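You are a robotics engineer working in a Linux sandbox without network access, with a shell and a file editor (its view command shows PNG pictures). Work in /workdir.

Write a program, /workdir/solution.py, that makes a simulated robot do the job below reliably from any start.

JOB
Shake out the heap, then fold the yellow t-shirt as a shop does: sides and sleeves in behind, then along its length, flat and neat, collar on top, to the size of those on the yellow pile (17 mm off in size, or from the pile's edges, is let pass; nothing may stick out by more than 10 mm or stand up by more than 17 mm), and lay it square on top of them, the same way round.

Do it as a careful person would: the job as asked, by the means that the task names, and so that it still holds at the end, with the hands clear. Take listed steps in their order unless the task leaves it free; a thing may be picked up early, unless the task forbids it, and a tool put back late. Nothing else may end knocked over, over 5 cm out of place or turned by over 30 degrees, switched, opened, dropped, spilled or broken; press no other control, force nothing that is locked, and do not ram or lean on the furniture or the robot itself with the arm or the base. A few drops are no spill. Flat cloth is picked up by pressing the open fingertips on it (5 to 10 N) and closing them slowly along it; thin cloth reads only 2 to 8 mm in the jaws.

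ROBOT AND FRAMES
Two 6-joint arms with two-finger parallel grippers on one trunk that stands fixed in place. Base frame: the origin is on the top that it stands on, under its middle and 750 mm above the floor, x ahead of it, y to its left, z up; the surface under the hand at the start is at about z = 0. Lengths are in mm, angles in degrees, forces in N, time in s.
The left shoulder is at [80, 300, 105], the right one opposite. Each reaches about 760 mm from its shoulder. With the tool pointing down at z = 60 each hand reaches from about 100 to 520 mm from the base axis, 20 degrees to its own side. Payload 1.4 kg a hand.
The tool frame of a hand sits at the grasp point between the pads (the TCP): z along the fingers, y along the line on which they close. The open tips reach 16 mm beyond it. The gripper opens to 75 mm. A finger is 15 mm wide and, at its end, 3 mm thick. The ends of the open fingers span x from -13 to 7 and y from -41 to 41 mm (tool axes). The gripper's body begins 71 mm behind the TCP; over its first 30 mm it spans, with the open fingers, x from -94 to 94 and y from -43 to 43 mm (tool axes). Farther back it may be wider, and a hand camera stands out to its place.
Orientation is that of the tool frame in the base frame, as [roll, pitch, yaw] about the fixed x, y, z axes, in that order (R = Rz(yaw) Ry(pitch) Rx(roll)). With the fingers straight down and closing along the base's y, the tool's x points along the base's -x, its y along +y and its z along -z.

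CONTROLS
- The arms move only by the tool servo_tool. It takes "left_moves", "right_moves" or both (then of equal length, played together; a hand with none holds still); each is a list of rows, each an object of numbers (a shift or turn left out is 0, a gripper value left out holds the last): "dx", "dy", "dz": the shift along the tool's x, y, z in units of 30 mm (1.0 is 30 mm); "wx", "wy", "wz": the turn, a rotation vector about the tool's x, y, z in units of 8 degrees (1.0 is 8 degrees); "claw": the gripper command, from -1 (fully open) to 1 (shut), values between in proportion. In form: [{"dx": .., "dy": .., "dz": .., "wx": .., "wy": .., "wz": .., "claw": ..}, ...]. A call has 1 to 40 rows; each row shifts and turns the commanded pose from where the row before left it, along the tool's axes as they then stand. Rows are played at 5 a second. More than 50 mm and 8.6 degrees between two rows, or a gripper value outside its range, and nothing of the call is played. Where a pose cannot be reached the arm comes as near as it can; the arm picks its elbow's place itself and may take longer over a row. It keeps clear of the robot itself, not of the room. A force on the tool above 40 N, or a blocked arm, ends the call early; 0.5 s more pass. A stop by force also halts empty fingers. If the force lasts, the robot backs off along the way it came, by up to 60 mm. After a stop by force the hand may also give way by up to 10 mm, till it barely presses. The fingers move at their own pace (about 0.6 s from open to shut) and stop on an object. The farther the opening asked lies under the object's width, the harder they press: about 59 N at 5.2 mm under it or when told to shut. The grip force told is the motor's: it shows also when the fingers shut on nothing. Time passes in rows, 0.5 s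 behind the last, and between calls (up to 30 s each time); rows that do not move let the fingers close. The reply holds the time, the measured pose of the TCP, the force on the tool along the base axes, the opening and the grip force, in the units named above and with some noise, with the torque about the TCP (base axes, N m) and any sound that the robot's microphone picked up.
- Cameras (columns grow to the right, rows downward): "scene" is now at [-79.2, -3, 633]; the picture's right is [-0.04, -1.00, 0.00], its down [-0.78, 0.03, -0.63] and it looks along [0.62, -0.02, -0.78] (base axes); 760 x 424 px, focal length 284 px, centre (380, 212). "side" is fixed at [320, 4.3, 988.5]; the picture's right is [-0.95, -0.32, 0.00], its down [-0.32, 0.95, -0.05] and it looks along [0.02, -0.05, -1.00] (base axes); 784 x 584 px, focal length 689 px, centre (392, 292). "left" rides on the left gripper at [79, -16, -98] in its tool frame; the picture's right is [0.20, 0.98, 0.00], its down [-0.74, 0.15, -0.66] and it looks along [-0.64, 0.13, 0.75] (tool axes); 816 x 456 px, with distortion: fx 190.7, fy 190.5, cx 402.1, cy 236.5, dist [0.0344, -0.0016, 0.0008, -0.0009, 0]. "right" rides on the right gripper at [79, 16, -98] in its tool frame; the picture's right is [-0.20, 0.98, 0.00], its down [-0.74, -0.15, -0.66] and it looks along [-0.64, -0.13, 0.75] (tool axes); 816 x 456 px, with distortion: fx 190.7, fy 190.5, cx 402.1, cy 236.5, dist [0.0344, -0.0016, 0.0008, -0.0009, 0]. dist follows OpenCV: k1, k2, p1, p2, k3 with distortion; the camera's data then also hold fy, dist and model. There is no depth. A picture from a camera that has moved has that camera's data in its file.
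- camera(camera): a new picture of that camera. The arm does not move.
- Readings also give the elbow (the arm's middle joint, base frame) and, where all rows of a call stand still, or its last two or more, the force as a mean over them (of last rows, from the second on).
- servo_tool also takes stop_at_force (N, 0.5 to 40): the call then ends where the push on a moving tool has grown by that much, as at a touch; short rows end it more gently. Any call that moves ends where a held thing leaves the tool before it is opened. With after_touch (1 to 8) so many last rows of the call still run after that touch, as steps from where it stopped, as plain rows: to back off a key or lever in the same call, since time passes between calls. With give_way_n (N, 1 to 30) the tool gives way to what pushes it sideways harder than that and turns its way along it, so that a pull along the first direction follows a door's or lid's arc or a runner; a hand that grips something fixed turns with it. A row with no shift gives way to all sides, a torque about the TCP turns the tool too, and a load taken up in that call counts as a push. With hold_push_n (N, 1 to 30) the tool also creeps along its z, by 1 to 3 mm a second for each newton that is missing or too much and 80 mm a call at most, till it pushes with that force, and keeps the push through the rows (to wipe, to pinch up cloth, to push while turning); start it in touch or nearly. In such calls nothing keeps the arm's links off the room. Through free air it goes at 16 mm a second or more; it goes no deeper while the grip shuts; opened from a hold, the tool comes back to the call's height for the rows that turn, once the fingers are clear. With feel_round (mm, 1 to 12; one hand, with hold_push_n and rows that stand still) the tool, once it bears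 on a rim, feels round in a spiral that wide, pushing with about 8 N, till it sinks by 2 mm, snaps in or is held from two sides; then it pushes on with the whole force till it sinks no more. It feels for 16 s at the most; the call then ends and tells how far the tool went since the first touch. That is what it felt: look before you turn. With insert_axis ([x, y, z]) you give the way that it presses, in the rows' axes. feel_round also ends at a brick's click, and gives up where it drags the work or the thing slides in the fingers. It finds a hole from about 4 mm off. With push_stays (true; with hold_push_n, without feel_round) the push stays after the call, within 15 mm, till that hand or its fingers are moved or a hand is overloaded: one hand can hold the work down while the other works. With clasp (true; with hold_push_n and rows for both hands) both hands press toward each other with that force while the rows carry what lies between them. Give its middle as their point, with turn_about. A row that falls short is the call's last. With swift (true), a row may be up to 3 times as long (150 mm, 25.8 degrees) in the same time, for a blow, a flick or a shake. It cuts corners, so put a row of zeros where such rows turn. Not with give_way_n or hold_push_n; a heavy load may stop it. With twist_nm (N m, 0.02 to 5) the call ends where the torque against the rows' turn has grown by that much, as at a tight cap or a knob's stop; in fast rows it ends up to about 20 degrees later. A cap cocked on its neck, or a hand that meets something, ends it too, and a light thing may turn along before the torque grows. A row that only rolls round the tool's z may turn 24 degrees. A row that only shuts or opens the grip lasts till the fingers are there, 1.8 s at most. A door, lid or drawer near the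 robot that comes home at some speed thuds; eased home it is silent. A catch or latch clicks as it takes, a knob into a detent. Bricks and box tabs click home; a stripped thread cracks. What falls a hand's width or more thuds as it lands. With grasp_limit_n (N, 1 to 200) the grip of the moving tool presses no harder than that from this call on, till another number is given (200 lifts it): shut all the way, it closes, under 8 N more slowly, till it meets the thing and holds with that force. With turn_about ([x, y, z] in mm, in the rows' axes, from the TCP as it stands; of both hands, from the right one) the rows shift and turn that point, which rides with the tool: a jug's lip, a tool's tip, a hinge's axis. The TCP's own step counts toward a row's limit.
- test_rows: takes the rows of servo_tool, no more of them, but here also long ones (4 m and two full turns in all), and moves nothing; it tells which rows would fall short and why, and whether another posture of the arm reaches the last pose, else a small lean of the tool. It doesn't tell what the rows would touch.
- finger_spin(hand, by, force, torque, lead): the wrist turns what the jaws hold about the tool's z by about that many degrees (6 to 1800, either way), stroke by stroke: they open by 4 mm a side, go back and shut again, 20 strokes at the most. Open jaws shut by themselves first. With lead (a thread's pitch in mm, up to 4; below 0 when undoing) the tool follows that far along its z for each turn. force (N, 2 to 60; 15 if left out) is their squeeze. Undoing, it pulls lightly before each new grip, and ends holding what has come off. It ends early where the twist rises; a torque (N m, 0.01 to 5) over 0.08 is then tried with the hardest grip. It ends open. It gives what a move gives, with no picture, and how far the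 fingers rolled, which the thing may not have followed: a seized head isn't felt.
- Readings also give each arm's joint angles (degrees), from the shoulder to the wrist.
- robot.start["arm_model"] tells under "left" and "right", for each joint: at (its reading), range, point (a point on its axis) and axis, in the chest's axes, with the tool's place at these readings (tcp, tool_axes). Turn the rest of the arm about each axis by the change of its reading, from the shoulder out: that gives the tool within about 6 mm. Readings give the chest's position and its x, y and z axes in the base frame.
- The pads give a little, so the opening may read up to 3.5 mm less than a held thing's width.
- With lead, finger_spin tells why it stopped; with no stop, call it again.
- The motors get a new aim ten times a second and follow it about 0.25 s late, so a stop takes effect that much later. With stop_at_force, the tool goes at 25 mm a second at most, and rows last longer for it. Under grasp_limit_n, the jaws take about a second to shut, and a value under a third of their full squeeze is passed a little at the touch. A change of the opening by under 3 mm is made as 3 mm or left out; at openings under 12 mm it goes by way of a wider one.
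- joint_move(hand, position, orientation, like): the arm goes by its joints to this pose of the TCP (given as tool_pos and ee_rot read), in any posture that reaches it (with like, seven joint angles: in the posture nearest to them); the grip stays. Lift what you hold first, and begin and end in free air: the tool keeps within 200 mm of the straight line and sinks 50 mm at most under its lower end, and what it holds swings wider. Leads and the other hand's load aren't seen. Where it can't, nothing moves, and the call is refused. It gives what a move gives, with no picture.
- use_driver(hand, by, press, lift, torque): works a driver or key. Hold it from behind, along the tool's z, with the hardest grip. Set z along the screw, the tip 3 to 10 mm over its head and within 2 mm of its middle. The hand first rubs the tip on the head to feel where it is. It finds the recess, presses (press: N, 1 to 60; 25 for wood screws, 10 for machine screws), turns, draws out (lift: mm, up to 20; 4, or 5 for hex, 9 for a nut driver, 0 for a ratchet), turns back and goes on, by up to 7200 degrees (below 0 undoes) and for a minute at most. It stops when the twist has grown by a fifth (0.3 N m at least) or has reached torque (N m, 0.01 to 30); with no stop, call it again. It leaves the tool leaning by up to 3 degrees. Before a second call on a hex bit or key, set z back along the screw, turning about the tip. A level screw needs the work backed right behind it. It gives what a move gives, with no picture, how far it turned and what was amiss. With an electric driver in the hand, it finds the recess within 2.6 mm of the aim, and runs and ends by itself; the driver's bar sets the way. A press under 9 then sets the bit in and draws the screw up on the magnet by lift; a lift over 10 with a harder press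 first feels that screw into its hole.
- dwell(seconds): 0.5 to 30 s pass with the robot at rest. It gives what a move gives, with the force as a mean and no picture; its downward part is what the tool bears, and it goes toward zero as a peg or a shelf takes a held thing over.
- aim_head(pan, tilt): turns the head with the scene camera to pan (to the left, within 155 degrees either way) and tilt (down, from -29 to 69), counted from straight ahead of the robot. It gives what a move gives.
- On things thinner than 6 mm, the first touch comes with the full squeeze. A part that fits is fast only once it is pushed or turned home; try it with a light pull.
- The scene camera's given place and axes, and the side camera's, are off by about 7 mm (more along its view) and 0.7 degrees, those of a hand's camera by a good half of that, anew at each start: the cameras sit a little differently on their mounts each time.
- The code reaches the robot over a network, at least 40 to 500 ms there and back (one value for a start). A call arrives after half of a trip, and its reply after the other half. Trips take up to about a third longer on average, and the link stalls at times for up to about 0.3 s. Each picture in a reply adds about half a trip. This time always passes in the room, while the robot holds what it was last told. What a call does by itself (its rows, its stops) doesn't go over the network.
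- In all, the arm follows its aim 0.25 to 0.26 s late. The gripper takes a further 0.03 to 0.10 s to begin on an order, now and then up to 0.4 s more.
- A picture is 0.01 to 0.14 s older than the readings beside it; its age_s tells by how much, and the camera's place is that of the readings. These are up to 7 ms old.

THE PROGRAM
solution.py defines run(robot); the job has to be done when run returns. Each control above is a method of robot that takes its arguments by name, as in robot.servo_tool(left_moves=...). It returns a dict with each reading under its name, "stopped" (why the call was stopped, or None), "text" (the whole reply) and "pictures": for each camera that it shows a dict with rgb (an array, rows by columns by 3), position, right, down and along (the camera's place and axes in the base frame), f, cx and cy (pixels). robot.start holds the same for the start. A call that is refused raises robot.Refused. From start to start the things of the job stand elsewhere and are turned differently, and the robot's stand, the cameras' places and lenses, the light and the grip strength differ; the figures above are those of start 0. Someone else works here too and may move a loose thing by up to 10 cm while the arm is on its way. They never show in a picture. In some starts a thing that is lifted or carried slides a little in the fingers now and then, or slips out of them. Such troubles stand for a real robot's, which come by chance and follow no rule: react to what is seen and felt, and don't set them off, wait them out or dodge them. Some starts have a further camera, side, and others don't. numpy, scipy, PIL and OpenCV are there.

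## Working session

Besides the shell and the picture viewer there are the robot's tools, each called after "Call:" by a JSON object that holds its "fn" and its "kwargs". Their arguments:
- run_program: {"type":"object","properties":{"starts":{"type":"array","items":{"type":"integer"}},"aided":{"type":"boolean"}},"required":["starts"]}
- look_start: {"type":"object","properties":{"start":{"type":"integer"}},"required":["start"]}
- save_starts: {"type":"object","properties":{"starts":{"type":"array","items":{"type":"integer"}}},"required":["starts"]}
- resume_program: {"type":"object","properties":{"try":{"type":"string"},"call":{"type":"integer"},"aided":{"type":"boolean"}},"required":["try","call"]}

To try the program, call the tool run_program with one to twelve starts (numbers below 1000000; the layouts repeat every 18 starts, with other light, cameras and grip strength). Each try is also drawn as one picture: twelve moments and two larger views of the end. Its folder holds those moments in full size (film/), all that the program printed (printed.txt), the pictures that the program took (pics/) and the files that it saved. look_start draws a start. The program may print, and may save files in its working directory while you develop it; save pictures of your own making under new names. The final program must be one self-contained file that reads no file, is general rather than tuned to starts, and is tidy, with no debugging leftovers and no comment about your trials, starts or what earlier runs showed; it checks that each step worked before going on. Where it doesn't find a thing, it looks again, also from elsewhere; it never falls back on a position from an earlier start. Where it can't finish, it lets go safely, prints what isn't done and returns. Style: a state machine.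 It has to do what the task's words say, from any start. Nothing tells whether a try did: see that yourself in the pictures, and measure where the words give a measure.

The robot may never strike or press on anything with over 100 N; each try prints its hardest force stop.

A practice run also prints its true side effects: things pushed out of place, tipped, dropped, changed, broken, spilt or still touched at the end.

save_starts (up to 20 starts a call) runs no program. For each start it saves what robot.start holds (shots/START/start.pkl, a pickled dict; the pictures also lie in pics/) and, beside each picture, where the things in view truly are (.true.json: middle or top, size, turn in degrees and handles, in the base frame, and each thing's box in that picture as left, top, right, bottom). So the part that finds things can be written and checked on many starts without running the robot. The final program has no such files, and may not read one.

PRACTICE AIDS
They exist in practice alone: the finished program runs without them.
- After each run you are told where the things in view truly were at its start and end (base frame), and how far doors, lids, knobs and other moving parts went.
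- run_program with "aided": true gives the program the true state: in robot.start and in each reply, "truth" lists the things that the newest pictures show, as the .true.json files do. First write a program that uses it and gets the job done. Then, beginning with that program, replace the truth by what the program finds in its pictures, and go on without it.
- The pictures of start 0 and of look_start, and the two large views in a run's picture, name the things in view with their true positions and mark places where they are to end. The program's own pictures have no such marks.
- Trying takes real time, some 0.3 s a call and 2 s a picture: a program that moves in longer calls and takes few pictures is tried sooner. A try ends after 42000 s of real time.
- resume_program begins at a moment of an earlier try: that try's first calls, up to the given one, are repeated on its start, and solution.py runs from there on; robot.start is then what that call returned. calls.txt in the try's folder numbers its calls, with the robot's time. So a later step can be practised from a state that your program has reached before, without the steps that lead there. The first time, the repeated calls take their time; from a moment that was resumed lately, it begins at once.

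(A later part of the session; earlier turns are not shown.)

```bash
cd /workdir && cat src/c_vision.py src/d_skills.py
```

```text
# ------------------------------------------------------------------ seeing

PILE_TOP, STACK_TOP, RIM_TOP, TRAY_MARGIN = 46.0, 69.0, 22.0, 25.0


class Frame:
    """A place on the table with a heading: u runs along the heading, v to its left."""

    def __init__(self, origin, heading=0.0):
        self.origin, self.heading = np.array(origin[:2], float), float(heading)

    def place(self, uv):
        return self.origin + np.asarray(uv, float) @ turn2(self.heading).T

    def local(self, xy):
        return (np.asarray(xy, float)[..., :2] - self.origin) @ turn2(self.heading)

    def point(self, u, v, z):
        return at(self.place([u, v]), z)

    def moved(self, u, v, turn=0.0):
        return Frame(self.place([u, v]), self.heading + turn)

    def near(self, other, distance, turn):
        return np.linalg.norm(self.origin - other.origin) < distance and abs(wrap(self.heading - other.heading)) < turn

    def box(self, half_length, half_width):
        return self.place(np.array([[1, 1], [1, -1], [-1, -1], [-1, 1]]) * [half_length, half_width])


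BASE = Frame((0, 0))


def raster(first, second, step):
    return np.stack(np.meshgrid(np.arange(*first, step), np.arange(*second, step), indexing="ij"), -1)


def raised(xy, z):
    return np.concatenate([xy, np.broadcast_to(z, xy.shape[:-1])[..., None]], -1)


def pieces(mask, least=1):
    """The connected pieces of a mask, the largest first."""
    labels, _ = ndimage.label(mask)
    sizes = np.bincount(labels.ravel())[1:]
    return [labels == k + 1 for k in np.argsort(-sizes)[:8] if sizes[k] >= least]


class View:
    """A picture, sorted by colour into yellow cloth (with its print), wood and dark things."""

    def __init__(self, picture):
        self.picture = picture
        self.position = np.array(picture["position"], float)
        self.axes = np.array([picture["right"], picture["down"], picture["along"]], float)
        rgb = cv2.GaussianBlur(picture["rgb"][..., :3].astype(np.float32), (0, 0), 0.7) + 6
        warmth, redness = np.log(rgb[..., 0] / rgb[..., 2]), np.log(rgb[..., 0] / rgb[..., 1])
        self.light = rgb.mean(-1)
        vivid = warmth[warmth > 0.85]
        level = np.clip(np.median(vivid) - 0.33, 0.6, 0.9) if vivid.size > 300 else 0.72
        yellow = ndimage.binary_opening((warmth > level) & (redness < 0.6 * warmth), np.ones((2, 2)))
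        self.wood = (warmth > level - 0.55) & (warmth < level - 0.1) & (redness < 0.3 * warmth + 0.04)
        if yellow.any():
            sheen = (warmth > level - 0.24) & (redness > np.median(redness[yellow]) - 0.09) & (redness < 0.6 * warmth)
            yellow = ndimage.binary_dilation(yellow, iterations=4, mask=sheen)
        self.dark = (warmth < level - 0.45) & (self.light < 0.8 * np.median(self.light[self.wood | yellow]))
        self.print = np.zeros_like(yellow)
        for hole in pieces(ndimage.binary_fill_holes(yellow) & ~yellow, 30):
            white = np.median(self.light[hole]) > 0.85 * np.median(self.light[yellow])
            with_blue = np.median(warmth[hole]) - warmth[hole].min() > 0.3
            self.print |= hole & white & with_blue
        self.cloth = yellow | self.print

    def pixels(self, points):
        p = self.picture
        x, y, z = np.moveaxis((points - self.position) @ self.axes.T, -1, 0)
        x, y = x / np.maximum(z, 1e-3), y / np.maximum(z, 1e-3)
        k1, k2, p1, p2, k3 = p["dist"] if p.get("dist") is not None else np.zeros(5)
        r2 = np.minimum(x * x + y * y, 9.0)
        scale = 1 + r2 * (k1 + r2 * (k2 + r2 * k3))
        u = p["cx"] + p["f"] * (x * scale + 2 * p1 * x * y + p2 * (r2 + 2 * x * x))
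        v = p["cy"] + (p.get("fy") or p["f"]) * (y * scale + p1 * (r2 + 2 * y * y) + 2 * p2 * x * y)
        return np.where((z > 1)[..., None], np.clip(np.stack([u, v], -1) - 0.5, -9e3, 9e3), -9e3).astype(np.float32)

    def sample(self, image, points):
        pixels = self.pixels(points).reshape(len(points), -1, 2)
        return cv2.remap(image.astype(np.float32), pixels, None, cv2.INTER_LINEAR).reshape(points.shape[:-1])

    def shows(self, mask, points):
        return self.sample(mask, points) > 0.5

    def covers(self, points):
        return self.shows(np.ones_like(self.light), points)

    def plainness(self, points):
        """1 where cloth without a print shows, -1 elsewhere."""
        return 2 * self.sample(self.cloth & ~self.print, points) - 1

    def ignore(self, points):
        """Takes no cloth from the part of the picture that these points span."""
        if ((points - self.position) @ self.axes[2]).min() > 20:
            spanned = np.zeros(self.light.shape, np.uint8)
            cv2.fillConvexPoly(spanned, cv2.convexHull(np.round(self.pixels(points)).astype(np.int32)), 1)
            self.cloth, self.print = self.cloth & (spanned == 0), self.print & (spanned == 0)


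class HandView(View):
    """A picture of a hand's camera, with the place of that hand's fingers."""

    def __init__(self, picture, tcp, frame, opening):
        super().__init__(picture)
        self.eye, self.frame, self.opening = (self.position - tcp) @ frame, frame, opening

    def covers(self, points):
        rays = (points - self.position) @ self.frame
        crossing = self.eye + rays * ((7.0 - self.eye[0]) / np.minimum(rays[..., 0], -1e-3))[..., None]
        out, back = abs(crossing[..., 1]) - self.opening / 2, TIP - crossing[..., 2]
        hidden = (back > -7) & (out < 9 + 0.8 * back) & ((out > -7 - 0.1 * back) | (back > 50))
        return super().covers(points) & ~hidden


class Shape:
    """A silhouette as a mask on a raster, with ways to measure its outline."""

    def __init__(self, mask, grid, marked=None):
        self.mask, self.grid = mask, grid
        self.step = grid[1, 0, 0] - grid[0, 0, 0]
        self.points = grid[mask]
        self.area = len(self.points) * self.step ** 2
        self.marks = grid[mask & marked] if marked is not None else grid[:0, 0]
        self.print_area = len(self.marks) * self.step ** 2

    def extent(self, axis):
        return self.points[:, axis].min(), self.points[:, axis].max()

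    def tip(self, way, depth=4.0):
        """The point that lies farthest in a direction."""
        along = self.points @ unit(way)
        outer = self.points[along > along.max() - depth]
        middle = outer[np.argmin(np.linalg.norm(outer - np.median(outer, 0), axis=1))]
        return middle + (along.max() - middle @ unit(way)) * unit(way)

    def core(self):
        """The middle of the part that lies deepest inside."""
        depth = ndimage.distance_transform_edt(np.pad(self.mask, 1))[1:-1, 1:-1]
        return self.grid[pieces(depth > 0.6 * depth.max())[0]].mean(0)

    def inward(self, point, reach=45.0):
        """The direction from a point of the outline into the cloth near it."""
        return unit(self.points[np.linalg.norm(self.points - point, axis=1) < reach].mean(0) - point)

    def border(self, axis, sign, low, high):
        """The outermost points along an axis, for the stretch of the other axis from low to high."""
        mask, grid = (self.mask, self.grid) if axis == 1 else (self.mask.T, self.grid.swapaxes(0, 1))
        mask, grid = (mask[:, ::-1], grid[:, ::-1]) if sign > 0 else (mask, grid)
        lines = np.flatnonzero(mask.any(1) & (grid[:, 0, 1 - axis] >= low) & (grid[:, 0, 1 - axis] <= high))
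        if len(lines) < 3:
            raise Trouble("an edge is not where it was expected")
        return grid[lines, mask[lines].argmax(1)] + sign * self.step / 2 * np.eye(2)[axis]

    def edge(self, axis, sign, low, high):
        """A straight edge: its place at the middle of the stretch, and its slope."""
        points = self.border(axis, sign, low, high)
        along, across = points[:, 1 - axis] - (low + high) / 2, points[:, axis]
        half = len(points) // 2
        slope = np.median((across[-half:] - across[:half]) / (along[-half:] - along[:half]))
        return float(np.median(across - slope * along)), float(slope)

    def bulge(self, axis, sign, low, high):
        """How far anything sticks out of a straight edge."""
        place, slope = self.edge(axis, sign, low, high)
        points = self.border(axis, sign, low - 30, high + 30)
        return (sign * (points[:, axis] - place - slope * (points[:, 1 - axis] - (low + high) / 2))).max()


class Drape(Shape):
    """The silhouette of cloth that hangs from a height, as v and z, and the straight line that its lower edge follows."""

    def __init__(self, mask, grid, marked, top):
        super().__init__(mask, grid, marked)
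        self.top = top

        def band(tilt, low, high):
            v, z = ((self.points - [0, top]) @ turn2(tilt)).T
            bottom = np.percentile(z, 0.3)
            return v[(z >= bottom + low) & (z < bottom + high)], -bottom

        self.tilt = max(np.arange(-40.0, 41.0, 2.0), key=lambda tilt: len(band(tilt, 0, 32)[0]))
        edge, self.depth = band(self.tilt, 0, 32)
        self.breadth = 6.0 * len(np.unique(np.round(edge / 6)))
        self.middle = (edge.min() + edge.max()) / 2
        self.overhang = np.ptp(band(self.tilt, 0, 110)[0]) - self.breadth

    def depths(self):
        """How far down the cloth reaches, at some places near its middle."""
        return np.array([self.top - self.points[abs(self.points[:, 0] - v) < 8, 1].min(initial=self.top)
                         for v in np.arange(-100, 101, 40)])

    def print_depth(self):
        """How far down the print hangs, or None where it does not show."""
        return self.top - self.marks[:, 1].mean() if self.print_area > 2000 else None


def lying(view, frame, u_range, v_range, heights=(4.0,), step=2.0, least=3000.0):
    """The largest piece of cloth in a part of a frame; of a thick thing, what shows at all the heights."""
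    grid = raster(u_range, v_range, step)
    mask = np.all([view.shows(view.cloth, raised(frame.place(grid), z)) for z in heights], 0)
    found = pieces(mask, least / step ** 2)
    if not found:
        raise Trouble("no cloth is seen on the table")
    return Shape(found[0], grid, view.shows(view.print, raised(frame.place(grid), max(heights))))


def hanging(view, frame, v_range, top):
    """The cloth that hangs in the upright plane u = 0 of a frame, as v and height."""
    grid = raster(v_range, (-40.0, top), 3.0)
    points = raised(frame.place(grid[..., :1] * [0, 1]), grid[..., 1])
    found = [piece for piece in pieces(view.shows(view.cloth, points), 400) if grid[piece][:, 1].max() > top - 90]
    if not found:
        raise Trouble("no cloth hangs from the hand")
    return Drape(found[0], grid, view.shows(view.print, points), top)


def table_edges(views):
    """The four edges of the table top, each as its outward normal and its distance from the origin."""
    grid = raster((-900.0, 900.0), (-900.0, 900.0), 6.0)
    radius, floor = np.linalg.norm(grid, axis=-1), raised(grid, 0.0)
    seen = np.any([view.covers(floor) for view in views], 0) & (radius < 900)
    wood = ndimage.binary_opening(np.any([view.shows(view.wood, floor) for view in views], 0) & seen, np.ones((5, 5)))
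    top = np.any([piece & (radius[piece].min() < 480) for piece in pieces(wood, 300)] + [radius < 20], 0)
    rim = top & ~ndimage.binary_erosion(top) & ndimage.binary_erosion(seen, iterations=3)
    if rim.sum() < 100:
        raise Trouble("the table top is not seen")

    def edge_along(heading):
        inner, outer = np.percentile(grid[top][::5] @ direction(heading), [93, 100])
        counts, bins = np.histogram(grid[rim] @ direction(heading), np.arange(inner, outer + 16, 4))
        counts = np.convolve(counts, [1, 1, 1], "same")
        return counts.max(), bins[counts.argmax()] + 5 if counts.max() > 25 else outer

    heading = max(np.arange(-60.0, 30.0), key=lambda angle: sum(edge_along(angle + 90 * k)[0] ** 2 for k in range(4)))
    return [(direction(heading + 90 * k), float(edge_along(heading + 90 * k)[1])) for k in range(4)]


class Folded:
    """A folded shirt: its frame (at its middle, heading from the collar to the fold), length and width."""

    def __init__(self, view, frame, heights):
        for _ in range(3):
            shape = lying(view, frame, (-170, 170), (-150, 150), heights, 1.5)
            (near, far), (right, left) = shape.extent(0), shape.extent(1)
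            middle = (left + right) / 2
            sides = [shape.edge(1, sign, 0.7 * near + 0.3 * far, 0.1 * near + 0.9 * far) for sign in (1, -1)]
            fold = shape.edge(0, 1, middle - 0.33 * (left - right), middle + 0.33 * (left - right))
            self.length, self.width = fold[0] - near, sides[0][0] - sides[1][0]
            turn = np.degrees(np.arctan(np.median([sides[0][1], sides[1][1], -fold[1]])))
            frame = frame.moved((fold[0] + near) / 2, (sides[0][0] + sides[1][0]) / 2, turn)
        self.frame, self.shape = frame, shape


class Spread:
    """A shirt that lies with its hem toward the robot: its frame (at the hem's middle), length and half width."""

    def __init__(self, view, frame, height=4.0):
        for _ in range(3):
            shape = lying(view, frame, (-70, 520), (-290, 290), (height,))
            hem = shape.edge(0, -1, -55, 55)[0]
            (left, left_slope), (right, right_slope) = (shape.edge(1, sign, hem + 40, hem + 220) for sign in (1, -1))
            self.length, self.half = shape.extent(0)[1] - hem, (left - right) / 2
            turn = np.degrees(np.arctan((left_slope + right_slope) / 2))
            frame = frame.moved(hem + 130, (left + right) / 2, turn).moved(-130, 0)
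        self.frame, self.shape = frame, lying(view, frame, (-70, 520), (-290, 290), (height,))


def pile_guess(view, top):
    """The rough frame of the yellow pile: the piece of cloth with a print on it and a dark tray round it."""
    grid = raster((0.0, 760.0), (-760.0, 760.0), 4.0)
    cloth = view.shows(view.cloth, raised(grid, top - 4)) & view.shows(view.cloth, raised(grid, RIM_TOP))
    dark, marked = view.shows(view.dark, raised(grid, RIM_TOP)), view.shows(view.print, raised(grid, top))
    for piece in pieces(cloth, 25000 / 16):
        away = ndimage.distance_transform_edt(~piece) * 4
        if dark[(away > 6) & (away < 18)].mean() > 0.37 and (piece & marked).sum() > 80:
            middle, _, angle = cv2.minAreaRect(grid[piece].astype(np.float32))
            fold_way = bearing(grid[piece & marked].mean(0) - middle)
            return Frame(middle, fold_way + wrap(4 * (angle - fold_way)) / 4)
    return None


# ------------------------------------------------------------------ skills

HOVER, RIM_LEAN, ASLANT = 30.0, 16.0, 10.0
# The least openings that fingers read when they are shut on cloth.
ONE_LAYER, TWO_LAYERS, FOUR_LAYERS, EIGHT_LAYERS = 0.1, 1.0, 2.3, 4.4
CAMERA = np.array([79.0, -16.0, -98.0])


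class Spot:
    """A place to pinch, as the head's camera sees it, with the hand's attitude and opening.

    The outline round the focus, which lies between the heights, guides the hand. A hand that scoops does not press:
< truncated lines 303-362 >
...-reach], wide[40:-40, 40:-40]
        weight, seen, expected = np.exp(-(near ** 2).sum(-1) / (2 * 33.0 ** 2)), 1.0, 1.0
        for z in spot.heights:
            points = raised(spot.focus + self.offset[hand] + near, z + self.level[hand])
            weight *= view.covers(points)
            seen = np.minimum(seen, view.plainness(points))
            expected = np.minimum(expected, scene.plainness(raised(spot.focus + wide, z)))
        seen = seen * weight / max(weight.sum(), 1.0)
        score = cv2.matchTemplate(expected.astype(np.float32), seen.astype(np.float32), cv2.TM_CCORR)
        best = np.unravel_index(np.argmax(score - 0.05 * (shifts ** 2).sum(-1) / 20.0 ** 2), score.shape)
        if score[best] < 0.6 or abs(shifts[best]).max() > (reach - 1) * step:
            raise Trouble("the cloth is no longer where it was seen")
        self.offset[hand] = self.offset[hand] - shifts[best]
        return np.linalg.norm(shifts[best])

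    def temper_offsets(self):
        """Offsets change from place to place; of those found last, only a moderate part is kept."""
        self.offset = {hand: np.clip(offset, -18, 18) for hand, offset in self.offset.items()}
        self.level = {hand: np.clip(level, -10, 10) for hand, level in self.level.items()}

    def match_all(self, views, scene, spots):
        return max([self.match(hand, views[hand], scene, spot) for hand, spot in spots.items()])

    # Handling cloth

    def rest(self, hands=HANDS, high=False):
        x, z = (270.0, 400.0) if high else (330.0, 230.0)
        return Leg({hand: self.arms.goal(hand, np.array([x, SIDE[hand] * 320, z])) for hand in hands}, free=True)

    def shifted(self, hands, by, gap=None):
        return {hand: Goal(by=by, gap=gap) for hand in hands}

    def abreast(self, u, half, z, v=0.0, rise=0.0):
        """A leg for both hands to the two sides of a place, the left one raised by as much as the right is lowered."""
        return Leg({hand: self.arms.goal(hand, BASE.point(u, v + side * half, z + side * rise))
                    for hand, side in SIDE.items()})

    def along_hem(self, frame, u, half, z, lean, twist=90.0, **pace):
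        """A leg for hands that hold the hem flat between their pads."""
        return Leg({hand: Goal(frame.point(u, side * half, z), facing(frame, hand, twist, lean))
                    for hand, side in SIDE.items()}, **pace)

    def overhang(self, xy):
        """How far places lie beyond the table's edge."""
        return np.max([xy @ normal - offset for normal, offset in self.edges], 0)

    def on_table(self, xy, margin):
        """The nearest place that lies so far inside the table's edges."""
        for normal, offset in self.edges:
            xy = xy - max(xy @ normal - offset + margin, 0) * normal
        return xy

    def over(self, spots, height, firm=True, **pace):
        return Leg({hand: Goal(at(spot.xy + self.offset[hand], spot.touch + self.level[hand] + height), spot.att, spot.gap, firm)
                    for hand, spot in spots.items()}, **pace)

    def press(self, spots):
        """Presses the open fingertips down till they bear, and keeps the level at which they do."""
        arms = self.arms
        give = {hand: np.linalg.norm(spot.xy - shoulder(hand)[:2]) / 22 - 2 if spot.scoop is None else 8.0
                for hand, spot in spots.items()}
        legs = [self.over(spots, 15.0, pace=22)]
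        for _ in range(4):
            arms.move(legs + [Leg({hand: Goal(at(spot.xy + self.offset[hand], spot.touch + self.level[hand] - give[hand]), firm=True)
                                   for hand, spot in spots.items()}, pace=8)])
            self.level.update({hand: arms.tcp(hand)[2] - spot.touch for hand, spot in spots.items()})
            if all(arms.tcp(hand)[2] - arms.pos[hand][2] > 2 + 0.4 * give[hand] for hand in spots):
                return give
            legs = []
        raise Trouble("the fingertips do not meet the table")

    def hover(self, spots):
        """Brings the hands over their spots; returns the pictures of their cameras."""
        self.arms.move([self.over(spots, HOVER + 45, False, free=True), self.over(spots, HOVER)])
        return {hand: self.picture(hand) for hand in spots}

    def pinch(self, spots, scene):
        """Sets the open fingertips on their spots, undoes the slide that the soft arm makes in pressing, and shuts them."""
        arms, views = self.arms, self.hover(spots)
        self.match_all(views, scene, spots)
        give = self.press(spots)
        if self.match_all(views, scene, spots) > 4.6:
            arms.move([Leg({hand: Goal(at(arms.pos[hand], arms.tcp(hand)[2] + 12), firm=True) for hand in spots})])
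            give = self.press(spots)
        settle, shut = {}, {}
        for hand, spot in spots.items():
            sink, scoop = (give[hand], np.zeros(3)) if spot.scoop is None else (0.0, spot.scoop)
            settle[hand] = Goal(by=(arms.pos[hand] - arms.tcp(hand)) * [1, 1, -1] - sink * UP, firm=True)
            shut[hand] = Goal(by=scoop, gap=15.0, firm=True)
        arms.move([Leg(settle, pace=8), Leg(shut, pace=5), Leg({hand: Goal(gap=0.0, firm=True) for hand in spots})])

    def take(self, find_spots, least=TWO_LAYERS):
        """Looks, pinches the spots that find_spots gives for the picture, and tries anew if the fingers hold too little."""
        self.temper_offsets()
        for tries_left in (2, 1, 0):
            scene = self.look_at_shirt()
            spots = find_spots(scene)
            try:
                self.pinch(spots, scene)
                self.check_grip(spots, least if tries_left else ONE_LAYER)
                return spots
            except Trouble as trouble:
                log('=   retry', trouble)
                if not isinstance(trouble, Blocked):
                    self.offset.update({hand: np.zeros(2) for hand in spots})
                self.let_go(spots)
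                if not tries_left:
                    raise

    def spots(self, frame, wishes, gap, play=45.0):
        """The spots for hands that are to pinch at (u, v, heading) of a frame."""
        places = {hand: frame.place(wish[:2]) for hand, wish in wishes.items()}
        atts = self.arms.stance({hand: (places[hand] + self.offset[hand], frame.heading + wish[2])
                                 for hand, wish in wishes.items()}, play)
        return {hand: Spot(places[hand], atts[hand], gap) for hand in wishes}

    def tip_spot(self, hand, shape, way):
        """The spot at which the fingers straddle the tip of the cloth that points farthest in a direction."""
        tip = shape.tip(way)
        inward = shape.inward(tip)
        straight = bearing(radial(hand, tip))
        heading = straight + np.clip(wrap(2 * (bearing(inward) - straight)) / 2, -45, 45)
        return self.spots(BASE, {hand: (*(tip + 18 * inward), heading)}, 42.0)

    def arcs(self, ends, bow):
        """The legs that turn pinched edges over, each on a bow from where it lies to its end, a place and attitude."""
        def on_bow(hand, angle):
            start, (end, att), share = at(self.arms.pos[hand], TIP), ends[hand], (1 - np.cos(angle)) / 2
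            height = bow * np.linalg.norm(end[:2] - start[:2]) / 2
            return Goal(start + (end - start) * share + height * np.sin(angle) * UP,
                        self.arms.att[hand] + (att - self.arms.att[hand]) * share)

        return [Leg({hand: on_bow(hand, angle) for hand in ends}, pace=34) for angle in np.radians([25, 55, 90, 125, 155, 180])]

    def check_grip(self, hands, least=ONE_LAYER):
        if min(self.arms.opening(hand) for hand in hands) < least:
            raise Trouble("the fingers hold too little")

    def release(self, hands, gap=30.0, rise=65.0, away=(0.0, 0.0)):
        return [Leg({hand: Goal(gap=gap) for hand in hands}), Leg({hand: Goal(by=at(away, rise)) for hand in hands})]

    def smooth_off(self, heading, hands=HANDS):
        """The legs that let go of an edge which stands in the jaws, and stroke it over in a direction."""
        way = direction(heading)
        return [Leg(self.shifted(hands, at(9 * way, 0.0), 22.0), rows=2),
                Leg(self.shifted(hands, at(22 * way, 14.0)), pace=16), Leg(self.shifted(hands, 55 * UP))]

    def pat(self, hand, places, heading, floor):
        """Pats cloth flat with the open fingertips, which feel for the level at the first of the places."""
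        att = self.arms.stance({hand: (np.mean(places, 0), heading)}, 20.0)[hand]
        spots = [{hand: Spot(place, att, 44.0, floor=floor)} for place in places]
        self.temper_offsets()
        self.arms.move([self.over(spots[0], 70.0, False, free=True)])
        self.press(spots[0])
        legs = [self.over(spots[0], 42.0, False)]
        for spot in spots[1:]:
            legs += [self.over(spot, 42.0, False), self.over(spot, -7.0, False, pace=25), self.over(spot, 42.0, False)]
        self.arms.move(legs + [self.rest([hand])])

    def shake(self, hands, stroke=100.0, times=2):
        arms = self.arms
        arms.play({hand: [(arms.pos[hand] - drop * UP, arms.att[hand], 0.0) for drop in (stroke, 0.0) * times]
                   for hand in hands}, swift=True)
        self.check_grip(hands)

    def tauten(self, limit, step=20.0):
        """Parts the hands till the cloth between them pulls; returns half of its span."""
        def half(place):
            return (place("left")[1] - place("right")[1]) / 2

        def part(by):
            self.arms.move([Leg({hand: Goal(by=(0.0, side * by, 0.0)) for hand, side in SIDE.items()})])

        while half(self.arms.pos.get) - half(self.arms.tcp) < 7 and half(self.arms.pos.get) < limit:
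            part(step)
        strain = half(self.arms.pos.get) - half(self.arms.tcp)
        if strain > 13:
            part(7 - strain)
        self.check_grip(HANDS)
        return half(self.arms.tcp)

    def holding_hands(self):
        arms = self.arms
        return [hand for hand in HANDS if arms.gap[hand] == 0 and arms.opening(hand) > ONE_LAYER and arms.squeeze(hand) > 1]

    def let_go(self, hands=HANDS):
        """Lowers what is held to the free part of the table, opens the hands and withdraws them."""
        arms = self.arms
        aloft = [hand for hand in self.holding_hands() if hand in hands and arms.pos[hand][2] > 110]
        idle = [hand for hand in hands if hand not in aloft]

        def carried(z):
            shift = self.on_table(np.array([340.0, 70.0]), 150) - np.mean([arms.pos[hand][:2] for hand in aloft], 0)
            return [Leg({hand: arms.goal(hand, at(arms.pos[hand][:2] + shift, z)) for hand in aloft})]

        steps = [lambda: self.release(idle), lambda: [self.rest(idle)]] * bool(idle)
        steps += [lambda: carried(420), lambda: carried(140), lambda: self.release(aloft, 45)[:1],
                  lambda: [self.rest(aloft)]] * bool(aloft)
        for legs in steps:
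            for _ in range(2):
                try:
                    arms.move(legs(), grasp_limit_n=200)
                    break
                except (Trouble, self.robot.Refused):
                    continue
        for hand in hands:
            if arms.gap[hand] > 0 and arms.pos[hand][2] > 200:
                with contextlib.suppress(self.robot.Refused):
                    arms.realign(hand)

    # The tray

    def find_pile(self, top=PILE_TOP):
        """Finds the pile: where it was last, or else anywhere on the table."""
        self.arms.move([self.rest(high=True)])
        pans = [] if self.pile is None else [bearing(self.pile.origin + [80, 0])]
        for pan in pans + [-35, 0, 35, -70, 70]:
            view = self.look(pan, 54)
            guess = pile_guess(view, top)
            if guess is not None and view.covers(raised(guess.box(150, 125), RIM_TOP)).all():
                found = Folded(view, guess, (top - 6, RIM_TOP))
                self.pile = found.frame
                return view, found
        raise Trouble("the yellow pile is not seen")

    def look_from_above(self):
        """A picture of the pile, for which the right hand holds its camera straight over it."""
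        att = facing(self.pile, "right", -90, 30, 13)
        place = at(self.pile.origin, 390) - tool_frame(att[:2], att[2]) @ (CAMERA * [1, -1, 1])
        self.arms.move([Leg({"right": Goal(place, att, 20.0)}), Leg({}, rows=2)])
        return self.picture("right")

    def rim_goal(self, pile, z, out=0.0, gap=None):
        place = pile.point(0, -self.pile_size[1] / 2 - TRAY_MARGIN - out, z)
        att = self.arms.leaned_clear("right", at(place, max(z, 70)), facing(pile, "right", 0, 0, RIM_LEAN), direction(pile.heading))
        return {"right": Goal(place, att, gap, z < 70)}

    def sight_rim(self):
        """Brings the right hand over the middle of the tray's right rim; returns the pile's frame as that hand reads it."""
        pile, grid = self.pile, raster((-90.0, 0.0), (-60.0, 80.0), 1.0)
        legs = [Leg(self.rim_goal(pile, 150, 10, 22.0))]
        for _ in range(3):
            self.arms.move(legs + [Leg(self.rim_goal(pile, 70, 6))])
            view, rim = self.picture("right"), pile.moved(0, -self.pile_size[1] / 2 - TRAY_MARGIN)
            tray = pieces(view.shows(view.dark, raised(rim.place(grid), RIM_TOP)), 300)
            across = np.percentile(Shape(tray[0], grid).border(1, -1, -90, 0)[:, 1], 70) if tray else -np.inf
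            if across < -55:
                break
            pile, legs = pile.moved(0, across + 2), []
            if abs(across) < 22:
                return pile
        raise Trouble("the tray's rim is not where it was seen")

    def slide_tray(self, target):
        """Takes the tray by the middle of its right rim and slides it till the pile is at the target."""
        arms, pile = self.arms, self.sight_rim()
        target = Frame(target.origin + pile.origin - self.pile.origin, target.heading)
        for aside in (0.0, -6.0, 6.0):
            arms.move([Leg(self.rim_goal(pile, 50, 6 + aside)), Leg(self.rim_goal(pile, 25, 6 + aside), pace=9)])
            if arms.tcp("right")[2] < 33:
                pile, target = pile.moved(0, -aside), target.moved(0, -aside)
                break
            arms.move([Leg(self.shifted(["right"], 28 * UP))])
        else:
            raise Trouble("the fingers do not get down round the tray's rim")
        arms.move([Leg(self.rim_goal(pile, 25, 0, 0.0), rows=2)], grasp_limit_n=25)
        self.check_grip(["right"])
        self.home = self.home or self.pile
        arms.move([Leg(self.rim_goal(target, 26), pace=18)])
        lag = (arms.pos["right"] - arms.tcp("right"))[:2]
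        arms.move([Leg(self.rim_goal(Frame(target.origin + lag, target.heading), 26), pace=12)])
        arms.move([Leg(self.rim_goal(target, 26, 2, 16.0)), Leg(self.rim_goal(target, 60, 10), pace=20),
                   Leg(self.rim_goal(target, 150, 20))], grasp_limit_n=200)
        self.pile = Frame(target.origin - pile.origin + self.pile.origin, target.heading)
```

```bash
cd /workdir && sed -n 1,420p src/e_job.py
```

```text
# ------------------------------------------------------------------ the job

PARKED, BESIDE = (310.0, -395.0), (392.0, -215.0)
ROUNDED_EDGES = (8.0, 6.0)
FOLD_ALLOWANCE, TAPER, CUFF, PRESSED_SWING = 10.0, 0.052, 310.0, 2.0
SCOOP_PITCH, SCOOP_GAP, SCOOP_START, SCOOP_END = 32.0, 64.0, -14.0, 28.0
MOST_REGRIPS, MOST_ATTEMPTS, MOST_TROUBLES = 14, 5, 30
LAST_START, TIME_LIMIT = 1700.0, 2400.0
STEPS = ("shaking the heap out", "folding the sides in", "folding the shirt along its length",
         "laying it square on the pile")


class Spoilt(Trouble):
    """The shirt does not lie as a state needs it; it has to be shaken out anew."""


class Job(Skills):
    """The state machine. A state looks, checks what it finds, acts, and returns the next state."""

    def __init__(self, robot):
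        super().__init__(robot)
        self.holder, self.holds_end, self.turned, self.regrips = "left", False, False, 0
        self.half_span, self.drape, self.spreads = 0.0, None, 0
        self.bench = self.hem = self.shirt = self.lean = None
        self.sides_open = []
        self.bare = self.on_pile = None
        self.steps_done, self.attempts = 0, 1

    def survey(self):
        """Finds the table's edges, and a frame to fold in, turned no more than it takes to have both cuffs on the table."""
        self.edges = table_edges([self.look(pan, 52) for pan in (45, 0, -45)])
        self.arms.walls = [edge for edge in self.edges if abs(wrap(bearing(edge[0]) - 150)) < 90]
        benches = [Frame((390 + abs(turn), -turn), turn).moved(-390, 0) for turn in (0, -5, 5, -10, 10, -15, 15)]
        self.bench = min(benches, key=lambda bench: max(*self.overhang(bench.place([[400, 235], [400, -235]])), 0))
        return self.park_tray

    def park_tray(self):
        """Slides the tray out of the room that the spread shirt needs."""
        found = self.find_pile()[1]
        self.pile_size = np.array([found.length, found.width]) + ROUNDED_EDGES
        if self.bench.local(self.pile.box(*self.pile_size / 2 + TRAY_MARGIN))[:, 1].max() < -250:
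            return self.grab_heap
        self.slide_tray(self.bench.moved(*PARKED))
        return self.park_tray

    # Shaking out

    def find_heap(self):
        for aside in (15, -25, 55):
            try:
                return lying(self.look_at_shirt(54, aside), BASE, (80, 640), (-480, 640), (55.0,), 4.0).core()
            except Trouble:
                continue
        raise Trouble("the heap is not seen")

    def grab(self, hand, place, heights):
        """Shuts a hand on cloth from above, lower each time till it holds some."""
        arms = self.arms
        for z in heights:
            arms.move([Leg({hand: Goal(gap=OPEN_GAP)}), Leg({hand: arms.goal(hand, at(place, z + 70))}),
                       Leg({hand: arms.goal(hand, at(place, z))}, pace=30), Leg({hand: Goal(gap=15.0)}, rows=3),
                       Leg({hand: Goal(gap=0.0)})])
            if arms.opening(hand) > TWO_LAYERS:
                return
        raise Trouble("the fingers got no hold of the shirt")

    def grab_heap(self):
        arms = self.arms
        arms.move([self.rest(high=True)])
        place = self.find_heap()
        hand = "left" if place[1] > -130 else "right"
        arms.move([Leg({hand: arms.goal(hand, at(place, 230.0))}), Leg({hand: Goal(gap=OPEN_GAP)})])
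        place = place + lying(self.picture(hand), Frame(place), (-190, 190), (-190, 190), (55.0,), 4.0).core()
        self.grab(hand, place, (76.0, 40.0, 4.0))
        self.holder, self.holds_end, self.regrips = hand, False, 0
        return self.hang

    def dangling(self, hands, u, v, z):
        """A leg for the holder, at v on its own side, and for the other hand next to it."""
        places = {hand: (v, z) if hand == self.holder else (v - 130, max(z - 80, 50)) for hand in hands}
        return Leg({hand: self.arms.goal(hand, BASE.point(u, SIDE[self.holder] * v, z))
                    for hand, (v, z) in places.items()})

    def take_lowest(self, hands, keep):
        """Trails the lowest tip of the hanging shirt on the table, and has the hand that is not the holder take it."""
        side, taker = SIDE[self.holder], OTHER[self.holder]
        length = np.clip(self.arms.tcp(self.holder)[2] - self.look_at_hanging(hands).extent(1)[0], 200, 525)
        keep = keep and length > (390 if len(hands) == 1 else 225)
        start, end = np.array([250.0, -80.0 if len(hands) == 1 else -10.0]), np.array([425.0, 210.0])
        inward = self.on_table(end * [1, side], 70) * [1, side] - end
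        start, end = start + inward * [0.1, 1.2], end + inward
        legs = [self.dangling(hands, *start + share * (end - start), max(length + z, 60))
                for share, z in ((0.0, 25), (0.62, -65), (1.0, -200))]
        letting_go = [hand for hand in hands if hand == taker or not keep]
        if not keep:
            legs.append(self.dangling(hands, *end - [15, 10], 70))
        if letting_go:
            legs += self.release(letting_go, 45) + [self.rest(letting_go)]
        self.arms.move(legs)
        self.take(lambda scene: self.tip_spot(taker, lying(scene, BASE, (120, 480), (-220, 220)), (-1, -0.7 * side)))
        self.holder, self.holds_end = taker, True
        return self.stretch if keep else self.hang

    def hang(self):
        """Hangs the shirt from one hand and shakes it. What hangs lowest is a corner of the hem or a cuff."""
        hands, other = [self.holder], OTHER[self.holder]
        self.count_regrip()
        self.arms.move([Leg(self.shifted(hands, 60 * UP)),
                        Leg({**self.dangling(hands, 330, 40, 220).goals, **self.rest([other]).goals}),
                        self.dangling(hands, 330, 20, 550)])
        self.shake(hands)
        return self.take_lowest(hands, self.holds_end)

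    def stretch(self):
        """Pulls the shirt taut between the hands and shakes it."""
        lift = Leg({hand: Goal(by=np.array([0, SIDE[hand] * 25 * (self.arms.pos[OTHER[hand]][2] > 40), 70]))
                    for hand in HANDS if self.arms.pos[hand][2] < 40})
        self.arms.move([lift, self.abreast(380, 130, 240), self.abreast(400, 130, 490)])
        self.half_span = self.tauten(255)
        self.shake(HANDS)
        self.drape = self.look_at_hanging(HANDS)
        return self.choose_regrip

    def count_regrip(self):
        self.regrips += 1
        if self.regrips > MOST_REGRIPS:
            raise Spoilt("the shirt does not come open")

    def choose_regrip(self):
        """Where a whole edge hangs below, both hands take its corners; else one hand takes the lowest tip."""
        drape = self.drape
        self.count_regrip()
        self.turned, self.spreads = False, 0
        if drape.depth > 175 + 3.5 * abs(drape.tilt) and 225 < drape.breadth < 335 and drape.overhang < 45:
            return self.lay_lower_edge
        apex = drape.tip((0, -1), 10.0)[0]
        if drape.depth < 300 and abs(apex) > 40:
            self.holder = "right" if apex > 0 else "left"
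        return self.untwist if drape.depth < 130 and self.half_span < 190 else self.trade

    def untwist(self):
        """One hand lets go of a shirt that is wound round itself."""
        self.arms.move([Leg({OTHER[self.holder]: Goal(gap=45.0)}, rows=3)])
        return self.hang

    def trade(self):
        """The holder keeps its grip, and the other hand gives up its own for the lowest tip."""
        self.arms.move([self.dangling(HANDS, 350, 65, 520)])
        self.shake(HANDS)
        return self.take_lowest(HANDS, True)

    def lay_lower_edge(self):
        """Levels the lower edge of the hanging shirt and trails it onto the table, so that it points to the robot."""
        drape = self.drape
        half, rise = (self.half_span - 14) * direction(-np.clip(drape.tilt, -30, 30))
        v, depth = np.clip(-drape.middle, -50, 50), min(0.8 * drape.depth + 82, 420)
        for near in (232, 256, 280, 304):
            way_down = [self.abreast(u, half, depth + z, v, rise)
                        for u, z in ((near + 20, 75), (near, 28), (near + 100, -18), (450, -55), (455, -125))]
            if self.arms.plan(way_down[:3])[2] < 0.4:
                break
        log('=   lay from', near)
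        self.arms.move(way_down[:2] + [Leg({}, rows=3)] + way_down[2:] + [self.abreast(445, min(half, 165), 58, v)]
                       + self.release(HANDS, 40, 80) + [self.rest()])
        self.hem = Frame((320, 0))
        return self.take_hem

    def turn_over(self):
        """Sets the hem down and swings it round, so far that each hand can take the other's corner."""
        def holding(u, v, z, turn):
            frame = Frame((u, v), turn)
            return Leg({hand: Goal(frame.point(0, SIDE[hand] * 138, z), facing(frame, hand, 80 - 25 * SIDE[hand], 0))
                        for hand in HANDS})

        way_down = ((370, 110, 450, -30), (285, 200, 420, -55), (300, 120, 190, -55), (320, 25, 28, -55))
        swing = [Leg({"left": Goal(BASE.point(u, v, 28), facing(BASE, "left", twist, 0))})
                 for u, v, twist in ((470, -30, 130), (452, -165, 150))]
        self.arms.move([holding(*step) for step in way_down] + self.smooth_off(-75, ["right"])
                       + [self.rest(["right"])])
        self.arms.move(swing + self.smooth_off(-110, ["left"]) + [self.rest()])
        self.hem, self.turned = Frame((330, -110), 66), True
        return self.take_hem

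    def hem_corners(self, scene):
        """The spots on the near edge of the cloth, just inside its corners, at which the fingers close across it."""
        shape = lying(scene, self.hem, (-130, 130), (-250, 250))
        left, right = (shape.tip((-1.7, side)) for side in (1, -1))
        turn = bearing(left - right) - 90
        if np.linalg.norm(left - right) < 200 or abs(turn) > 40:
            raise Spoilt("the hem does not lie open")
        frame = self.hem.moved(*(left + right) / 2, turn)
        shape = lying(scene, frame, (-90, 90), (-260, 260))
        wishes = {}
        for hand in HANDS:
            side = SIDE[hand]
            v = shape.edge(1, side, 10, 36)[0]
            u = shape.edge(0, -1, *sorted([v - 30 * side, v - 6 * side]))[0]
            wishes[hand] = (u + 5, v - 13 * side, -90 * side)
        self.half_span = (wishes["left"][1] - wishes["right"][1]) / 2
        return self.spots(frame, wishes, 34.0)

    def take_hem(self):
        """Shakes the shirt by the corners of its near edge, and tells whether that is the hem, with the print to the robot."""
        self.take(self.hem_corners)
        log('=   hem half', I(self.half_span))
        if not 118 < self.half_span < 165:
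            return self.stretch
        half = self.half_span = max(self.half_span + 4, 140)
        self.arms.move([Leg(self.shifted(HANDS, 70 * UP)), self.along_hem(BASE, 380, half - 8, 240, 45),
                        self.along_hem(BASE, 420, half, 490, 82)])
        self.shake(HANDS)
        self.drape = self.look_at_hanging(HANDS)
        depths, print_depth = self.drape.depths(), self.drape.print_depth()
        whole = np.median(depths) > (350 if print_depth is None else 332) and min(depths) > 230
        if not whole or (print_depth is not None and print_depth < 180):
            return self.choose_regrip
        return self.turn_over if print_depth is None and not self.turned else self.spread

    def spread(self):
        """Draws the shirt out over the table's edge, so that it lies face down with its hem toward the robot."""
        bench, half = self.bench, self.half_span
        dip = [self.along_hem(bench, u, half, z, lean)
               for u, z, lean in ((350, 450, 80), (460, 330, 70), (575, 215, 55), (590, 460, 80))]
        draw = [self.along_hem(bench, 590, half, 440, 78, rows=3), self.along_hem(bench, 244, half, 118, 20, 62),
                self.along_hem(bench, 128, half - 2, 24, 20, 48, pace=30)]
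        self.arms.move(dip + draw + self.release(HANDS, 24, 70) + [self.rest()])
        self.hem, self.spreads = bench.moved(122, 0), self.spreads + 1
        return self.check_spread

    def check_spread(self):
        """The shirt has to lie face down, open and square to the robot, with both sleeves out."""
        shirt = Spread(self.look_at_shirt(), self.hem)
        reach = min(SIDE[hand] * shirt.shape.tip((0, SIDE[hand]))[1] for hand in HANDS) - shirt.half
        log('=   spread', I([shirt.length, shirt.half, *[SIDE[hand] * shirt.shape.tip((0, SIDE[hand]))[1] for hand in HANDS], shirt.frame.heading]), I(shirt.frame.origin))
        self.turned = shirt.shape.print_area < 1500
        if self.turned and shirt.half > 142 and reach > 12 and abs(wrap(shirt.frame.heading - self.bench.heading)) < 7:
            self.shirt, self.sides_open, self.steps_done = shirt.frame, list(HANDS), 1
            return self.fold_side
        if self.spreads > 2:
            raise Spoilt("the shirt does not lie flat")
        return self.take_hem

    # Folding

    def fold_side(self):
        """Turns one side in, by its cuff and its corner of the hem together."""
        at_cuff = self.sides_open[0]
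        at_hem, side = OTHER[at_cuff], SIDE[at_cuff]
        outward = side * direction(self.shirt.heading + 90)

        def cuff_and_corner(scene):
            shape = lying(scene, self.shirt, (-40, 500), (-290, 290))
            border = shape.border(1, side, 220, 440)
            border = border[self.overhang(self.shirt.place(border)) < -12]
            outer = border[side * border[:, 1] > (side * border[:, 1]).max(initial=0) - 32]
            if not len(outer):
                raise Spoilt("the sleeve does not lie on the table")
            u, v = outer[len(outer) // 2]
            near = max(22.0, 150 - self.shirt.place([0, 150 * side])[0])
            corner = shape.edge(1, side, near - 12, near + 18)[0]
            wishes = {at_cuff: (u, v - 8 * side, 0.0), at_hem: (near, corner - 6 * side, 0.0)}
            spots = self.spots(self.shirt, wishes, 30.0, 20.0)
            spots[at_hem].att[:2] -= PRESSED_SWING * radial(at_hem, spots[at_hem].xy)
            return spots

        ends = {}
        for hand, spot in self.take(cuff_and_corner).items():
            u, v = self.shirt.local(spot.xy)
            flap = side * v - (self.pile_size[1] / 2 + FOLD_ALLOWANCE + TAPER * (u - CUFF))
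            place = self.shirt.place([u + 2 * TAPER * flap - 4 * (hand == at_hem), v - 2 * side * flap])
            ends[hand] = at(place + self.offset[hand], 28.0), spot.att + at(18 * outward, 0.0)
        self.arms.move(self.arcs(ends, 0.92))
        self.check_grip(HANDS)
        view = self.look_at_shirt()
        grid = raster((CUFF - 15, CUFF + 45), (0.0, 170.0), 2.0) * [1, side]
        reach = (side * grid[..., 1] * view.shows(view.cloth, raised(self.shirt.place(grid), 8.0))).max(1)
        excess = np.median(reach) - self.pile_size[1] / 2 - 1
        log('=   side', at_cuff, 'excess', I(excess), I(reach[::5]))
        pull = [Leg({at_cuff: Goal(by=at(-1.7 * min(excess, 20) * outward, 0.0))}, pace=20)] * int(excess > 4)
        self.arms.move(pull + self.smooth_off(bearing(-outward)) + [self.rest()])
        self.sides_open.pop(0)
        return self.fold_side if self.sides_open else self.fold_length

    def inside_edges(self, shape, low, high, inset, most_lean):
        """The places across a shape, so far inside its side edges, for two hands that face each other; sets their lean."""
        across = {hand: side * max(side * shape.edge(1, side, low, high)[0] - inset, 60) for hand, side in SIDE.items()}
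        apart = across["left"] - across["right"] + min(self.offset["left"][1] - self.offset["right"][1], 0)
        self.lean = np.clip(30 + 0.7 * (68 - apart / 2), 26, most_lean)
        return across

    def hem_ends(self, scene):
        """The spots on the hem of the strip, in the middle of the sides that are turned in on it."""
        strip = Spread(scene, self.shirt, 8.0)
        log('=   strip', I([strip.length, strip.half, strip.frame.heading]), I(strip.frame.origin), [I([strip.shape.edge(1, side, u, u + 50)[0] for side in (1, -1)]) for u in (10, 110, 210, 320)])
        if abs(2 * strip.half + 10 - self.pile_size[1]) > 25:
            raise Spoilt("the sides are not folded in as they should be")
        self.shirt, self.steps_done, spots = strip.frame, 2, {}
        for hand, v in self.inside_edges(strip.shape, 14, 50, 20.0, 42.0).items():
            u = strip.shape.edge(0, -1, *sorted([v - 24 * SIDE[hand], v]))[0] + 10
            att = attitude(strip.frame.heading - 108 * SIDE[hand], self.lean + 2)
            spots[hand] = Spot(strip.frame.place([u, v]), att, 38.0, (4.0, 10.0))
        return spots

    def shoulder_corner(self, hand, frame, guess):
        """Where the shoulder end and the side edge of the strip lie, as a hand that is over them sees it."""
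        side = SIDE[hand]
        shape = lying(self.picture(hand), frame, (guess - 130, guess + 100), sorted([10 * side, 160 * side]),
                      (7.0 + self.level[hand],))
        v = shape.edge(1, side, guess - 110, guess - 60)[0]
        return np.array([shape.edge(0, 1, *sorted([v - 45 * side, v - 15 * side]))[0], v])

    def fold_length(self):
        """Takes the hem, with the sides that are turned in on it, and lays it on the shoulders."""
        spots, arms = self.take(self.hem_ends, FOUR_LAYERS), self.arms
        frames = {hand: Frame(self.shirt.origin + self.offset[hand], self.shirt.heading) for hand in HANDS}
        across = {hand: frames[hand].local(arms.tcp(hand))[1] + 3 * SIDE[hand] for hand in HANDS}
        atts = {hand: facing(self.shirt, hand, 97, 0, self.lean) for hand in HANDS}
        shift, end, skew = 0.0, 355.0, 0.0

        def carried(u, z, atts=atts):
            return Leg({hand: Goal(frames[hand].point(u + SIDE[hand] * skew, across[hand] + shift, z + self.level[hand]), atts[hand])
                        for hand in HANDS}, pace=35)

        legs = [carried(16, 60, {hand: spots[hand].att for hand in HANDS}), carried(28, 140), carried(42, 212),
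                carried(130, 208), carried(200, 165), carried(247, 120)]
        for way_on in (((-52, 100), (-24, 72)), ((0, 46),)):
            arms.move(legs)
            self.check_grip(HANDS)
            self.side()
            corners = np.array([self.shoulder_corner(hand, frames[hand], end) for hand in HANDS])
            log('=   corners', I(corners), 'across', I(list(across.values())))
            end, shift = np.clip(corners[:, 0].mean() + 3, 280, 400), np.clip(corners[:, 1].mean(), -15, 15)
            skew = np.clip(0.3 * (corners[0, 0] - corners[1, 0]), -7, 7)
            legs = [carried(end + u, z) for u, z in way_on]
        arms.move(legs + self.smooth_off(self.shirt.heading) + [self.rest()])
        self.shirt = self.shirt.moved(end - 80, 0, 180)
        return self.flatten

    def flatten(self):
        """Pats the folded shirt flat, from its middle to its open end."""
        frame = self.shirt = Folded(self.look_at_shirt(), self.shirt, (4.0, 16.0)).frame
        rows = [[frame.place([u, side * v]) for v in (-45, 45)] for u, side in ((35, 1), (-8, -1), (-50, 1), (-90, -1))]
        self.pat("right", np.concatenate(rows), frame.heading + 200, 9.0)
        return self.check_folded

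    def check_folded(self):
        """The folded shirt has to be of the pile's size, with straight sides."""
        folded = Folded(self.look_at_shirt(), self.shirt, (4.0, 16.0))
        misfit = np.array([folded.length, folded.width]) + ROUNDED_EDGES - self.pile_size
        bulge = max(folded.shape.bulge(1, side, -75, 75) for side in (1, -1))
        log('=   bundle', I([folded.length, folded.width, folded.frame.heading]), I(folded.frame.origin), 'misfit', I(misfit), 'bulge', I(bulge))
        if abs(misfit).max() > 30 or bulge > 20:
            raise Spoilt("the folded shirt is not neat or not of the pile's size")
        self.shirt, self.steps_done = folded.frame, 3
        return self.fetch_tray

    # Stacking

    def fetch_tray(self):
        """Slides the tray next to the folded shirt, where both hands reach the pile."""
        self.find_pile()
        edge = self.bench.local(self.shirt.box(*self.pile_size / 2))[:, 1].min()
        u, v = self.bench.local(BESIDE)
        target = self.bench.moved(u, min(v, edge - 12 - TRAY_MARGIN - self.pile_size[1] / 2))
        if self.pile.near(target, 20, 8):
            return self.sight_pile
        self.slide_tray(target)
        return self.fetch_tray

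    def feel_pile(self, hand, bare):
        """Sets a hand's shut fingertips on the bare pile, where the head sees them; keeps that hand's offset there."""
        arms, side, grid = self.arms, SIDE[hand], raster((-70.0, 105.0), (-82.0, 82.0), 1.0)
        place, points = self.pile.place([10, 52 * side]), raised(self.pile.place(grid), PILE_TOP)
        att = arms.leaned_clear(hand, at(place, PILE_TOP + 50), pitched(self.pile, hand, 30, 10), radial(hand, place))
        spots = {hand: Spot(place, att, 0.0, floor=PILE_TOP, scoop=np.zeros(3))}
        for _ in range(3):
            arms.move([self.over(spots, HOVER + 45, False, free=True)])
            self.press(spots)
            view, corner = self.picture("scene"), arms.tcp(hand) + arms.frame(hand) @ [6, 0, TIP]
            finger = pieces(view.sample(view.light, points) < 0.48 * bare.sample(bare.light, points), 60)
            arms.move([Leg(self.shifted(spots, 70 * UP))])
            if not finger:
                break
            seen = self.pile.place(Shape(finger[0], grid).tip((-1, -0.4 * side), 2.0))
            self.offset[hand] = corner[:2] - seen
            log('=   felt', hand, I(self.offset[hand]), I(self.level[hand]), 'seen', I(self.pile.local(seen)))
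            if np.linalg.norm(seen - self.pile.place([5, 55 * side])) < 22:
                return arms.move([self.rest(spots)])
        raise Trouble("the fingertips are not seen on the pile")

    def sight_pile(self):
        """Looks at the bare pile from above, and has each hand learn where it reads the pile's top."""
        scene, on_table = self.find_pile()[0], (self.offset, self.level)
        self.bare = Folded(self.look_from_above(), self.pile, (PILE_TOP - 13,))
        self.offset, self.level = dict.fromkeys(HANDS, np.zeros(2)), dict.fromkeys(HANDS, 0.0)
        for hand in HANDS[::-1]:
            self.feel_pile(hand, scene)
        self.on_pile, (self.offset, self.level) = (self.offset, self.level), on_table
        return self.stack

    def fold_ends(self, scene):
        """The spots from which one finger scoops the fold up against the other, which comes down behind it."""
        self.shirt = Folded(scene, self.shirt, (4.0, 16.0)).frame
        frame, spots = self.shirt.moved(0, 0, 180), {}
        shape = lying(scene, frame, (-170, 170), (-150, 150), (5.0, 14.0))
        ahead, down = direction(SCOOP_PITCH)
        scoop = at((SCOOP_END - SCOOP_START - ahead * SCOOP_GAP / 2) * direction(frame.heading), -down * (SCOOP_GAP / 2 - 10))
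        for hand, v in self.inside_edges(shape, -85, -45, 24.0, 32.0).items():
            nose = shape.edge(0, -1, *sorted([v - 20 * SIDE[hand], v + 5 * SIDE[hand]]))[0]
            place = frame.place([nose + SCOOP_START + ahead * SCOOP_GAP / 2 - down * TIP, v])
            spots[hand] = Spot(place, pitched(frame, hand, self.lean, SCOOP_PITCH), SCOOP_GAP, (5.0, 14.0), 0.0,
                               frame.place([nose + 10, v + 8 * SIDE[hand]]), scoop)
            log('=   fold end', I([nose, v]))
        return spots

    def stack(self):
        """Lifts the shirt by its fold, and draws it onto the pile from the collar's end, face up."""
        arms, half = self.arms, self.pile_size[0] / 2
```

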